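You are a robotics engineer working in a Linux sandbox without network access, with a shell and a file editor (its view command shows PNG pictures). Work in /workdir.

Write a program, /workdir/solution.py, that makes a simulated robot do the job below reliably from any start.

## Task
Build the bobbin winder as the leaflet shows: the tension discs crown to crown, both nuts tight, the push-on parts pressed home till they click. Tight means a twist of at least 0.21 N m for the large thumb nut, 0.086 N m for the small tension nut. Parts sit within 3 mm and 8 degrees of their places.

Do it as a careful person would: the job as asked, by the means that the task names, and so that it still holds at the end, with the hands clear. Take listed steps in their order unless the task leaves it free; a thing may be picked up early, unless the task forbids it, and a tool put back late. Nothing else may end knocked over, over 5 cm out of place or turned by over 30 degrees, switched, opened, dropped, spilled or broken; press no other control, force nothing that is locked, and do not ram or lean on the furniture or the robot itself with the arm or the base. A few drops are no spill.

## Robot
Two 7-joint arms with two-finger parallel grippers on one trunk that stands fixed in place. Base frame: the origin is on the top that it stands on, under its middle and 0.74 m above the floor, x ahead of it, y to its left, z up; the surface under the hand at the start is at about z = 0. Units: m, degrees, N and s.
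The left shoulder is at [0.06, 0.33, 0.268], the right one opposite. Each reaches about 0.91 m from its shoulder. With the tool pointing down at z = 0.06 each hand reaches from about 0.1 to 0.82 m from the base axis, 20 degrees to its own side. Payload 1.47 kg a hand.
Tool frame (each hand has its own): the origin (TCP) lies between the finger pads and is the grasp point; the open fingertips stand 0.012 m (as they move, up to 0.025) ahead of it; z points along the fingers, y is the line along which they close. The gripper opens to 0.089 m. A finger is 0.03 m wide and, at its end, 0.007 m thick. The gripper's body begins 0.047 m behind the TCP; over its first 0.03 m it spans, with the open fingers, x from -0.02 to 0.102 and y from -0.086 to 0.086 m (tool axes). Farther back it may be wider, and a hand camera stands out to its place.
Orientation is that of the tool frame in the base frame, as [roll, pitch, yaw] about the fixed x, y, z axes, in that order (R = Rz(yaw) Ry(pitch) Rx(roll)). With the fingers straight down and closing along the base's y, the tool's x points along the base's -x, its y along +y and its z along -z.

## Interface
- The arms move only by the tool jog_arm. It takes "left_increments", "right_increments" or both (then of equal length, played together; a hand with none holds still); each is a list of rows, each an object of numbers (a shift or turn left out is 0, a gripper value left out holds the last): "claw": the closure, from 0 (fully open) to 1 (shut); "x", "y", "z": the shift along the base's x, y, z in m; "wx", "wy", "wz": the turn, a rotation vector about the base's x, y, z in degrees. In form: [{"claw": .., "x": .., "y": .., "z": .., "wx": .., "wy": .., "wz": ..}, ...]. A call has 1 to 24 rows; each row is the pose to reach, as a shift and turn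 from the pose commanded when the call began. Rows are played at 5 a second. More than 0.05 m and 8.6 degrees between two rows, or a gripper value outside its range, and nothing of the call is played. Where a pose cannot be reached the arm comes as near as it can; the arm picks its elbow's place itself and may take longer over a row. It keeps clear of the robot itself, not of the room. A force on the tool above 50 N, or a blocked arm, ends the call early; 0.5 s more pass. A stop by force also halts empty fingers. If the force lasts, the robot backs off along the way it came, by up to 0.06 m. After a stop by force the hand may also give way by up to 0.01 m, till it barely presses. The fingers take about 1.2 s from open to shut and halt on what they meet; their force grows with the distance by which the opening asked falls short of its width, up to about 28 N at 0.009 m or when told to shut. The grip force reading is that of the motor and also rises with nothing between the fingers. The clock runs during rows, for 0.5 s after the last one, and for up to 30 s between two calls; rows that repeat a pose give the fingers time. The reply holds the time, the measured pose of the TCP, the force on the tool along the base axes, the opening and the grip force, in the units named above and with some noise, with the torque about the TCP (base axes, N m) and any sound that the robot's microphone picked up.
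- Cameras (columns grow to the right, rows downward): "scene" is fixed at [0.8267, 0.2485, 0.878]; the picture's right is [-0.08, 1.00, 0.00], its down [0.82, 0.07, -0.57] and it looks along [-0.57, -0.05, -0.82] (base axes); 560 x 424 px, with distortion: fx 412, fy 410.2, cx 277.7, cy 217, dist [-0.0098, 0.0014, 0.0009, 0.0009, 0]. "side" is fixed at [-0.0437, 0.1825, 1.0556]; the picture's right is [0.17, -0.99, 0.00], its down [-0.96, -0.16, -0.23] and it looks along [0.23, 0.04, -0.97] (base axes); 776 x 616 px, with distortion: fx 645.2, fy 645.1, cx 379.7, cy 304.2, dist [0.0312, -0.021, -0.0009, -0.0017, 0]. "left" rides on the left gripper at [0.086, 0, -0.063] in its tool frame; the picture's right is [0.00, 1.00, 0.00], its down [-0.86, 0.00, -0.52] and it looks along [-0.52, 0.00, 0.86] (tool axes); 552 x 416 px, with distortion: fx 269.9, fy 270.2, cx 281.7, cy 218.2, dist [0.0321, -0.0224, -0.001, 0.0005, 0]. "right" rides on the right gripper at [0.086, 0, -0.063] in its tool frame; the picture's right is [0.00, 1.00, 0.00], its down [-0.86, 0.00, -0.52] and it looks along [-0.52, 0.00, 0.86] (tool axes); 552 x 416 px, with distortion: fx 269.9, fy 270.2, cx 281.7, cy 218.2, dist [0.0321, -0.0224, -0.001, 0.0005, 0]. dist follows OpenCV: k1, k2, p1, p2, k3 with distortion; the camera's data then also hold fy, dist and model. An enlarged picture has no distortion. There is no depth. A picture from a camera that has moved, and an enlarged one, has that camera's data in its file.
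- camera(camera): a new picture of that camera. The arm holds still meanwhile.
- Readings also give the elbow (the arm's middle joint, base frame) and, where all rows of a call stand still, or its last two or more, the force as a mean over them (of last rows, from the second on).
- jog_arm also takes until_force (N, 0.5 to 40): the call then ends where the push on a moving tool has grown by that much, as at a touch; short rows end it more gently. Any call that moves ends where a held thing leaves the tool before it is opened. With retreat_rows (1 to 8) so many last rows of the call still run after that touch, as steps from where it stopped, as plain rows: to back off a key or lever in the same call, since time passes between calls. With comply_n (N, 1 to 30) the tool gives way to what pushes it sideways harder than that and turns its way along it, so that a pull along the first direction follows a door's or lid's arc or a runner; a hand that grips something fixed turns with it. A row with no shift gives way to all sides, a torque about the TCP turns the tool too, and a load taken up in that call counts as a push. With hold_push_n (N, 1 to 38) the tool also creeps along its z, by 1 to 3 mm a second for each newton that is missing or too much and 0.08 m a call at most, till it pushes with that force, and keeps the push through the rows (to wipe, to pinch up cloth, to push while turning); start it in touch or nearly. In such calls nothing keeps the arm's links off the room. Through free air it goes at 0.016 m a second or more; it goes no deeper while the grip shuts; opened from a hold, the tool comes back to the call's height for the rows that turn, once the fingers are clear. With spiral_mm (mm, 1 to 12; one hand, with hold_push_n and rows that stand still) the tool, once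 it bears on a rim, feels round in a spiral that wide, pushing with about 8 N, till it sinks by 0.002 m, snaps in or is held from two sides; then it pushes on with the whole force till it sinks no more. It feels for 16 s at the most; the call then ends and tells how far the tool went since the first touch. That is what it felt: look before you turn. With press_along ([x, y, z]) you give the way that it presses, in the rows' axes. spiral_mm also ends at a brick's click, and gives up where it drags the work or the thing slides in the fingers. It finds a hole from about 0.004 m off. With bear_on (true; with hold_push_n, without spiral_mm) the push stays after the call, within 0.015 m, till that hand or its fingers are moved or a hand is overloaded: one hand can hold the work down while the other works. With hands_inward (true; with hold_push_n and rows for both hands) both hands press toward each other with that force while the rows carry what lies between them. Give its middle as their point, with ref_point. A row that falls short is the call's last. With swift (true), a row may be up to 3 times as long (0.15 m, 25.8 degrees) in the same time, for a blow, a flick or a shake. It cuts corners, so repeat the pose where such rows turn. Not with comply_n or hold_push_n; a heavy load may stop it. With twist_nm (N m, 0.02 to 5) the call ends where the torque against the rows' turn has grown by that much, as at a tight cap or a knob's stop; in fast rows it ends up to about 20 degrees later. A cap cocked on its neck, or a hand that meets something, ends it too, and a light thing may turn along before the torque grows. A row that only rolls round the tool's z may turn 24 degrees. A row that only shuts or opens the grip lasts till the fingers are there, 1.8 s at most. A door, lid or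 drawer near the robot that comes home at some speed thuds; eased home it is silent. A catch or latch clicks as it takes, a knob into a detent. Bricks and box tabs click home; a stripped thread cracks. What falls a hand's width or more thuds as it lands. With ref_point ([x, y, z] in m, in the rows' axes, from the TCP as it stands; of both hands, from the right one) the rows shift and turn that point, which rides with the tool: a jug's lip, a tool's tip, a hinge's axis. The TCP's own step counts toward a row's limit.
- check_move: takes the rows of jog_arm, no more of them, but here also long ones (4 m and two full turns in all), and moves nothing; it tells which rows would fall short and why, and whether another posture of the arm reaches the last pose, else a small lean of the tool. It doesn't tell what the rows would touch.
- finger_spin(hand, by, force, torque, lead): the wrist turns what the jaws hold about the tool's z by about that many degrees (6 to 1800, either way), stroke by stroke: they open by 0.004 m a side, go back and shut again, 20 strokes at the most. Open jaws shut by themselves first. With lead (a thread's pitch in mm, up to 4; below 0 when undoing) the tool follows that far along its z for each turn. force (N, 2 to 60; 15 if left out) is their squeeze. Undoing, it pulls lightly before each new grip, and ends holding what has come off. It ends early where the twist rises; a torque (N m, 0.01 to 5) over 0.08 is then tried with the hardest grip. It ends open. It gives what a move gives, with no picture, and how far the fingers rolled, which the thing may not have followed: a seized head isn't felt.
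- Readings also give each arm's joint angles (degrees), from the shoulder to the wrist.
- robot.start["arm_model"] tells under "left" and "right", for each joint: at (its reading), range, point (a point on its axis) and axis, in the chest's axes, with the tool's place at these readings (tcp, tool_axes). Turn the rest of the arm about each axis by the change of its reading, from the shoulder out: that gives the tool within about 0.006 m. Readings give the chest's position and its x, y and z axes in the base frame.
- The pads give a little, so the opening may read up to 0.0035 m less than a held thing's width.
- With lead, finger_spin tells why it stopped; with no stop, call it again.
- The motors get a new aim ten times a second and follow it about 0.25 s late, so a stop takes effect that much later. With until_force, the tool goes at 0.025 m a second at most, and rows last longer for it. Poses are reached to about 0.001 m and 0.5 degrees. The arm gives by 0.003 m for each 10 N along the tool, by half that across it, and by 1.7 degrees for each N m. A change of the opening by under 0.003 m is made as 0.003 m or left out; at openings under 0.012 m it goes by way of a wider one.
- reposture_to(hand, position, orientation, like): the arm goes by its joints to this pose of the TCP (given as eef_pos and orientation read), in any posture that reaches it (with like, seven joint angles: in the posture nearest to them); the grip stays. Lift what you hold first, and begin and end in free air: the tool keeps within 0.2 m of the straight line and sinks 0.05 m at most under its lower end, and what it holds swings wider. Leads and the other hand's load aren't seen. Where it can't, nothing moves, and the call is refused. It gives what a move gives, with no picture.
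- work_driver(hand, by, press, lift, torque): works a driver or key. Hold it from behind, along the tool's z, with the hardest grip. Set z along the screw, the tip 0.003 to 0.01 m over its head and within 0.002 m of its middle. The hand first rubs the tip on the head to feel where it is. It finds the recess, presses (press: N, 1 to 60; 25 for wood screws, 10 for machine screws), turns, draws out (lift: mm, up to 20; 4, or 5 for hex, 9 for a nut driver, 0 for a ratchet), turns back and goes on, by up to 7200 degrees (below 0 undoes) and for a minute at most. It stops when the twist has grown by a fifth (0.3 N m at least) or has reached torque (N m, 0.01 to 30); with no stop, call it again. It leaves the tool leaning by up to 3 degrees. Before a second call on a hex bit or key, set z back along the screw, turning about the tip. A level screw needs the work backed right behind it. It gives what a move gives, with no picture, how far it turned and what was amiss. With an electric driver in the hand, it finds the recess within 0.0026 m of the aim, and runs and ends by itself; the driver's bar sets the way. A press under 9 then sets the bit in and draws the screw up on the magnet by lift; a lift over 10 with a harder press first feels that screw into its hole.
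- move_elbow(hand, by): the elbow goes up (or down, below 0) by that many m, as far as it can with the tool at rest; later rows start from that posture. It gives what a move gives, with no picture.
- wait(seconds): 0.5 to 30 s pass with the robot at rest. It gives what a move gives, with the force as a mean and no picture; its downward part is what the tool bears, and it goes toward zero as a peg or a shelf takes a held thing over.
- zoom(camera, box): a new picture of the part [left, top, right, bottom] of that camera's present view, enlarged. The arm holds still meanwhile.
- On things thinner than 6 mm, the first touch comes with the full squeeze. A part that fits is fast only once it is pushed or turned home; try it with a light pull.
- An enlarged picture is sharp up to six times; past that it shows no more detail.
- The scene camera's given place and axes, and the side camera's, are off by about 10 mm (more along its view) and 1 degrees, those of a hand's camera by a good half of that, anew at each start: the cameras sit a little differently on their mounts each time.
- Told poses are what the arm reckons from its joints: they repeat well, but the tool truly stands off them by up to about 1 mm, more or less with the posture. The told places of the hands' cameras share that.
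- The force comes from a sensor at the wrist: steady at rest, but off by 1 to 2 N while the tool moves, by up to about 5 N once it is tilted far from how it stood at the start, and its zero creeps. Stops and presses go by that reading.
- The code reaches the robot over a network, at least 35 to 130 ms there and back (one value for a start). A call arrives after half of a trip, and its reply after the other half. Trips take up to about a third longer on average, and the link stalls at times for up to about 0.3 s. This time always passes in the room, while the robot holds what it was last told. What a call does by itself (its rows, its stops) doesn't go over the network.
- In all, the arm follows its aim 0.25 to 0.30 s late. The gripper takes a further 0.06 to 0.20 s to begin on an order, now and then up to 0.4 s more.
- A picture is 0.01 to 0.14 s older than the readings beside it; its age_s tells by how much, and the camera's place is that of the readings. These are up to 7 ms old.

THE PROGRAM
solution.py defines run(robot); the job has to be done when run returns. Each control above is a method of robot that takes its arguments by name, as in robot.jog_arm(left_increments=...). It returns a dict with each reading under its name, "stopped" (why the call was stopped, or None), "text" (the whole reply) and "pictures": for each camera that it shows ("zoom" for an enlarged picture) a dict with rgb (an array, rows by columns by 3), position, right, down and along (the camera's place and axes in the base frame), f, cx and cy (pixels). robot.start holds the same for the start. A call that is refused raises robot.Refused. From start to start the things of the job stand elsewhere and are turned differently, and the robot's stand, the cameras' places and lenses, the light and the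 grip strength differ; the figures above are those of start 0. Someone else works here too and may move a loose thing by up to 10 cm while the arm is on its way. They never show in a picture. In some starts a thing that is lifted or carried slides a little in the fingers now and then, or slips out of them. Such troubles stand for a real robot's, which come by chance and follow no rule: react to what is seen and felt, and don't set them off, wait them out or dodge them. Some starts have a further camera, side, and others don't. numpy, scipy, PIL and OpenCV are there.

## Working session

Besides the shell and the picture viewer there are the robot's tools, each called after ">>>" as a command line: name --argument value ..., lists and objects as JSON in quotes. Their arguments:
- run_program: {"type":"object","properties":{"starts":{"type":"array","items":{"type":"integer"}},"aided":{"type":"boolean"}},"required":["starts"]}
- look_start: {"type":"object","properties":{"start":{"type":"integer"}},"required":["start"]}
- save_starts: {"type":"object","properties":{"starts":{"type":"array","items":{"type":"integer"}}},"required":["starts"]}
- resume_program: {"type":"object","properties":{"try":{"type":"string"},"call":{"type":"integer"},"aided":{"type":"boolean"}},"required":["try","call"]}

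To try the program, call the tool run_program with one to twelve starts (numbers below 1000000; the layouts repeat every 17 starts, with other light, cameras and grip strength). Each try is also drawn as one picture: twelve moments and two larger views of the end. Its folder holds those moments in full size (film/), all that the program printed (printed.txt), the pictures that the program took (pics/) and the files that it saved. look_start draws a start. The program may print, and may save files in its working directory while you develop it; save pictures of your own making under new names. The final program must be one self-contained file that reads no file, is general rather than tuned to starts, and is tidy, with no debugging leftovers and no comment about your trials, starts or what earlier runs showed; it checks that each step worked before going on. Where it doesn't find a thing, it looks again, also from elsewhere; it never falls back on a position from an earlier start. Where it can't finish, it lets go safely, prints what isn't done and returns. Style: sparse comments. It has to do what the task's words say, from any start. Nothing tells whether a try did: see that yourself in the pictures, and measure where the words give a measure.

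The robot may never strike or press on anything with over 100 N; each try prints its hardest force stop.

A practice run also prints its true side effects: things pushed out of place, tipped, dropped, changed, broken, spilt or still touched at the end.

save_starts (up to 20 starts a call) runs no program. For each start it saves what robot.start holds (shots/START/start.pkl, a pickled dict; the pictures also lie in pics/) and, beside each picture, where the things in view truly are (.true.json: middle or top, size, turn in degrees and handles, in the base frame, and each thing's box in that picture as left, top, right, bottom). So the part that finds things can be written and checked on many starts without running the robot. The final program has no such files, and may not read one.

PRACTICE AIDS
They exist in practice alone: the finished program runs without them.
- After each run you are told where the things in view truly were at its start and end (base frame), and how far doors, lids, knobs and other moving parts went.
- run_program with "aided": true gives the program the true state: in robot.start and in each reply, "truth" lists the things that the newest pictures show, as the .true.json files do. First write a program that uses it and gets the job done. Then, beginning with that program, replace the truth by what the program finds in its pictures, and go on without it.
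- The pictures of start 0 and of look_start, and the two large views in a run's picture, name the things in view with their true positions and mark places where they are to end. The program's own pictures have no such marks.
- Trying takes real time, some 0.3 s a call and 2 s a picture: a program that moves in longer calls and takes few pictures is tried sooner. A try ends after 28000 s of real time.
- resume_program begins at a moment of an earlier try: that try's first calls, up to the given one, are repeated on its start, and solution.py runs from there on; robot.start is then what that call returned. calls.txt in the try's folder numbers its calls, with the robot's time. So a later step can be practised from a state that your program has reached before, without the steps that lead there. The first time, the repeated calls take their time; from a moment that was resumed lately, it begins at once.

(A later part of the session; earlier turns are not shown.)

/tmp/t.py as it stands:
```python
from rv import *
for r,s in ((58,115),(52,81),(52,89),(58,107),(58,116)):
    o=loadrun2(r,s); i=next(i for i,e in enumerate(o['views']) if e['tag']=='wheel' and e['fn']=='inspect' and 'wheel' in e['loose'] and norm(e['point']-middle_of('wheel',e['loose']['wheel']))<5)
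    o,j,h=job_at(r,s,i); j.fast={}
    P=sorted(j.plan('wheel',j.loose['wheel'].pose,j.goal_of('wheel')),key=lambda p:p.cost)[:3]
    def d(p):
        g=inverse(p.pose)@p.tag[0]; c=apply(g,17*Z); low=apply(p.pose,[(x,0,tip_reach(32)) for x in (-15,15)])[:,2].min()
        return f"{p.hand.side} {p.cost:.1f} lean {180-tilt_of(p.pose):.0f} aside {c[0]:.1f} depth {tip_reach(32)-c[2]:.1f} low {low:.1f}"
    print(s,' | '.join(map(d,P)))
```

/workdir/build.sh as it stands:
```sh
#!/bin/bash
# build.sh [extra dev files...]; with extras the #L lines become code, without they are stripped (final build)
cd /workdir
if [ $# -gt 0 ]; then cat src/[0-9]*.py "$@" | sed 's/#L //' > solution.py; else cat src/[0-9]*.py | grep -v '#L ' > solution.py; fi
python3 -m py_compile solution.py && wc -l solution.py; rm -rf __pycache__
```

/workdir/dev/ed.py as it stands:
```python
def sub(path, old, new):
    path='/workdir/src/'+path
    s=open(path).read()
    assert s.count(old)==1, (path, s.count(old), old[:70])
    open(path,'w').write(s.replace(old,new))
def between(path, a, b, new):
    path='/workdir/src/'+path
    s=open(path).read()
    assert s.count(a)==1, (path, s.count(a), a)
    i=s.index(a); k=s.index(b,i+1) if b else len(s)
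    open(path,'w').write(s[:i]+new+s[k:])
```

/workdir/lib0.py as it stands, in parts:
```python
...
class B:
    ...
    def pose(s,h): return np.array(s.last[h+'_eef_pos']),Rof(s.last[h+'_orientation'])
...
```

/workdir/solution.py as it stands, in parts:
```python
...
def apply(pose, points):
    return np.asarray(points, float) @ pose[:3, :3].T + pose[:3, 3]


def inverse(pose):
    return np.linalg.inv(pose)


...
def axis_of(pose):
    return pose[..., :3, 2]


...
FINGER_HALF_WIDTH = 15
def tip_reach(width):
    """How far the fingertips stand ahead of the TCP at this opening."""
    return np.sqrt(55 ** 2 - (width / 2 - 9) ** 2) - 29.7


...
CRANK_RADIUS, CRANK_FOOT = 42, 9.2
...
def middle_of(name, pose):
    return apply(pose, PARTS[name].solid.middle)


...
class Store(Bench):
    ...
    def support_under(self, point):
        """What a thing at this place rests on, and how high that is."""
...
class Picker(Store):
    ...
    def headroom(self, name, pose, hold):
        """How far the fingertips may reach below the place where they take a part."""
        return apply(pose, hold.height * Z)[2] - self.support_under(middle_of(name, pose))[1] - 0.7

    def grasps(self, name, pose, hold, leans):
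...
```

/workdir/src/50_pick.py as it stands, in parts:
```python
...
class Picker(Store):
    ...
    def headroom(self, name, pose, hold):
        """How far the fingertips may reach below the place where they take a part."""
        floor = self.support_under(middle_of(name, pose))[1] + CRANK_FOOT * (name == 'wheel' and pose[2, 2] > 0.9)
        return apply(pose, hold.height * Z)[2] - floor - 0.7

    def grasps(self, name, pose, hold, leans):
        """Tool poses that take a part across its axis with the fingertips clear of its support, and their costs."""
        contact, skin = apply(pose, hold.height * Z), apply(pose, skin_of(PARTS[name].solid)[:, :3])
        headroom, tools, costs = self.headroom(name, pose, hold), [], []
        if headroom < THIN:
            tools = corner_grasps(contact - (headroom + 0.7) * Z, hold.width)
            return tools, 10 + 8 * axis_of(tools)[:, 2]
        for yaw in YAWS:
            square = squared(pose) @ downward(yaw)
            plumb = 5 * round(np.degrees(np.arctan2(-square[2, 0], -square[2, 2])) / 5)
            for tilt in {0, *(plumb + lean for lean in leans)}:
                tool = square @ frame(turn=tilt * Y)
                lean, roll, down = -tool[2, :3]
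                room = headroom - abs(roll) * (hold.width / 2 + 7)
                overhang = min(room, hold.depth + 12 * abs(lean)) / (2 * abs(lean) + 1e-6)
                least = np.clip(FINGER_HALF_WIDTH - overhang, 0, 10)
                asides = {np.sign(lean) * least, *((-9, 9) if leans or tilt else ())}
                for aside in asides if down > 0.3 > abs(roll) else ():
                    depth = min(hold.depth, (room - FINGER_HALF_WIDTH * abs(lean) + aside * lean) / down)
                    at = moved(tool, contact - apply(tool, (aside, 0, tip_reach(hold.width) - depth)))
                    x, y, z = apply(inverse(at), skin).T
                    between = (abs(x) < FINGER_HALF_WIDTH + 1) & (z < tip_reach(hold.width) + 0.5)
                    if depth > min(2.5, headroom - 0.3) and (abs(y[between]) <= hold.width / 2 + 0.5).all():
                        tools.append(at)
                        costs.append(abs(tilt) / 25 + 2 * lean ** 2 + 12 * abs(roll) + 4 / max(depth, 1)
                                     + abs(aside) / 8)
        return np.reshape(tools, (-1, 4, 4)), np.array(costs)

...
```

```bash
cd /workdir/dev; cat > /tmp/e.py <<'EOF'
from ed import *
sub('50_pick.py', """        floor = self.support_under(middle_of(name, pose))[1] + CRANK_FOOT * (name == 'wheel' and pose[2, 2] > 0.9)
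        return apply(pose, hold.height * Z)[2] - floor - 0.7
""", """        return apply(pose, hold.height * Z)[2] - self.support_under(middle_of(name, pose))[1] - 0.7
""")
sub('50_pick.py', """            return tools, 10 + 8 * axis_of(tools)[:, 2]
""", """            return tools, 10 + 8 * axis_of(tools)[:, 2]
        corners = [(side * FINGER_HALF_WIDTH, 0, tip_reach(hold.width)) for side in (1, -1)]
""")
sub('50_pick.py', """                    x, y, z = apply(inverse(at), skin).T
""", """                    if name == 'wheel' and apply(inverse(pose) @ at, corners)[:, 2].min() < CRANK_FOOT - 0.5:
                        continue
                    x, y, z = apply(inverse(at), skin).T
""")
EOF
export OMP_NUM_THREADS=1; PYTHONPATH=. python3 /tmp/e.py; PYTHONPATH=.:$PYTHONPATH python3 /tmp/t.py; cd ..; ./build.sh; python3 /tmp/lint.py; awk 'length>120' solution.py; md5sum solution.py
```

```text
115 left 4.5 lean 26 aside 9.0 depth 5.5 low 9.4 | left 4.6 lean 26 aside 9.0 depth 5.5 low 9.4 | left 4.7 lean 20 aside 9.0 depth 5.5 low 9.8
81 left 5.4 lean 20 aside 9.0 depth 5.5 low 9.8 | left 5.5 lean 20 aside 9.0 depth 5.5 low 9.8 | left 5.7 lean 20 aside 9.0 depth 5.5 low 9.8
89 right 10.1 lean 0 aside 0.0 depth 5.5 low 11.5 | right 11.1 lean 0 aside 0.0 depth 5.5 low 11.5 | right 11.6 lean 0 aside -0.0 depth 5.5 low 11.5
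107 left 2.1 lean 0 aside -0.0 depth 5.5 low 11.5 | left 2.1 lean 0 aside -0.0 depth 5.5 low 11.5 | left 2.1 lean 0 aside 0.0 depth 5.5 low 11.5
116 left 3.1 lean 0 aside -0.0 depth 5.5 low 11.5 | left 3.2 lean 0 aside 0.0 depth 5.5 low 11.5 | left 3.2 lean 0 aside -0.0 depth 5.5 low 11.5
2275 solution.py
blocks unused args {'eye'}
never called run
unused global run
736e6ad74a93d7448719a8308e0826dc  solution.py
```

>>> run_program --starts '[132,123]'

```text
start 132: the program ran to its end; ended at 1575 s after 1033 calls; force stops 0; side effects: none; picture: runs/059_start132/film.png
truly, at the start (base frame, m): axle bush middle [0.358, 0.186, 0.012], turned -108.0 degrees; drive wheel middle [0.304, 0.4, 0.013], turned 160.0 degrees; flat washer middle [0.18, 0.01, 0.021], turned -90.0 degrees; bobbin spindle middle [0.339, 0.242, 0.018], turned 180.0 degrees; steel bobbin middle [0.303, 0.541, 0.006], turned 52.0 degrees; tension disc middle [0.18, -0.045, 0.022], turned -90.0 degrees; tension disc middle [0.18, -0.1, 0.022], turned -90.0 degrees; tension spring middle [0.275, -0.063, 0.019], turned -84.0 degrees; felt pad middle [0.235, 0.01, 0.022], turned -90.0 degrees; mint thread spool middle [0.324, 0.072, 0.028], turned -125.0 degrees; large thumb nut middle [0.108, 0.103, 0.008], turned -20.0 degrees; rubber tyre middle [0.235, -0.1, 0.024], turned -90.0 degrees; small tension nut middle [0.111, 0.186, 0.006], turned 59.0 degrees; guide post middle [0.38, 0.121, 0.007], turned -14.0 degrees; spool pin middle [0.29, 0.01, 0.047], turned -90.0 degrees; spool stopper middle [0.29, -0.1, 0.027], turned -90.0 degrees
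truly, at the end (base frame, m): axle bush middle [0.215, 0.27, 0.03], turned -73.0 degrees; drive wheel middle [0.215, 0.27, 0.032], turned -91.0 degrees; flat washer middle [0.215, 0.27, 0.043], turned -68.0 degrees; bobbin spindle middle [0.215, 0.201, 0.034], turned 133.0 degrees; steel bobbin middle [0.215, 0.201, 0.044], turned 47.0 degrees; tension disc middle [0.183, 0.148, 0.026], turned -112.0 degrees; tension disc middle [0.183, 0.148, 0.03], turned -42.0 degrees; tension spring middle [0.183, 0.148, 0.039], turned -78.0 degrees; felt pad middle [0.227, 0.095, 0.022], turned -84.0 degrees; mint thread spool middle [0.227, 0.094, 0.052], turned -103.0 degrees; large thumb nut middle [0.215, 0.27, 0.052], turned -69.0 degrees; crank knob middle [0.214, 0.227, 0.044], turned -91.0 degrees; rubber tyre middle [0.215, 0.201, 0.022], turned -85.0 degrees; small tension nut middle [0.183, 0.148, 0.052], turned -103.0 degrees; guide post middle [0.25, 0.148, 0.025], turned -173.0 degrees; spool pin middle [0.227, 0.094, 0.047], turned -73.0 degrees
Mishap: the spindle slipped out of the fingers.
Mishap: the spindle is not in its place.
Mishap: the guide post would not go on.
Mishap: the guide post would not go on.
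Mishap: the guide post would not go on.
The bobbin winder is built: tyre clicked, large nut tight at 0.31 N m, knob clicked, small nut tight at 0.12 N m, guide post clicked, spool pin clicked, stopper clicked

start 123: the program ran to its end; ended at 1830 s after 1391 calls; force stops 0; side effects: none; picture: runs/059_start123/film.png
truly, at the start (base frame, m): axle bush middle [0.188, 0.417, 0.012], turned -44.0 degrees; drive wheel middle [0.237, 0.133, 0.013], turned 10.0 degrees; flat washer middle [0.08, -0.04, 0.021], turned -90.0 degrees; bobbin spindle middle [0.006, 0.115, 0.018], turned -132.0 degrees; steel bobbin middle [0.239, 0.412, 0.006], turned -69.0 degrees; tension disc middle [0.08, -0.095, 0.022], turned -90.0 degrees; tension disc middle [0.08, -0.15, 0.022], turned -90.0 degrees; tension spring middle [0.161, -0.103, 0.019], turned -89.0 degrees; felt pad middle [0.135, -0.04, 0.022], turned -90.0 degrees; mint thread spool middle [0.29, -0.027, 0.028], turned -35.0 degrees; large thumb nut middle [-0.029, 0.277, 0.008], turned 19.0 degrees; crank knob middle [0.074, 0.455, 0.01], turned -31.0 degrees; rubber tyre middle [0.135, -0.15, 0.024], turned -90.0 degrees; small tension nut middle [0.261, 0.302, 0.006], turned -55.0 degrees; guide post middle [-0.048, -0.14, 0.007], turned 50.0 degrees; spool pin middle [0.19, -0.04, 0.047], turned -90.0 degrees
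truly, at the end (base frame, m): axle bush middle [0.115, 0.22, 0.03], turned 71.0 degrees; drive wheel middle [0.115, 0.22, 0.031], turned -90.0 degrees; flat washer middle [0.115, 0.219, 0.043], turned -87.0 degrees; bobbin spindle middle [0.115, 0.151, 0.034], turned -140.0 degrees; steel bobbin middle [0.115, 0.151, 0.044], turned -148.0 degrees; tension disc middle [0.083, 0.098, 0.026], turned -125.0 degrees; tension disc middle [0.083, 0.098, 0.03], turned -92.0 degrees; tension spring middle [0.083, 0.098, 0.039], turned -133.0 degrees; felt pad middle [0.127, 0.045, 0.023], turned -121.0 degrees; mint thread spool middle [0.128, 0.046, 0.053], turned -25.0 degrees; large thumb nut middle [0.115, 0.22, 0.052], turned -15.0 degrees; crank knob middle [0.115, 0.177, 0.044], turned -90.0 degrees; rubber tyre middle [0.115, 0.151, 0.022], turned -28.0 degrees; small tension nut middle [0.083, 0.098, 0.052], turned 126.0 degrees; guide post middle [0.15, 0.098, 0.025], turned -51.0 degrees; spool pin middle [0.127, 0.046, 0.048], turned -106.0 degrees
On its bush the wheel cannot pass the arm's foot, so the bush comes off and goes in after it.
Mishap: the wheel cannot be put on as it was held.
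Mishap: the fingers missed the wheel.
The bobbin winder is built: tyre clicked, large nut tight at 0.33 N m, knob clicked, small nut tight at 0.14 N m, guide post clicked, spool pin clicked, stopper clicked
```

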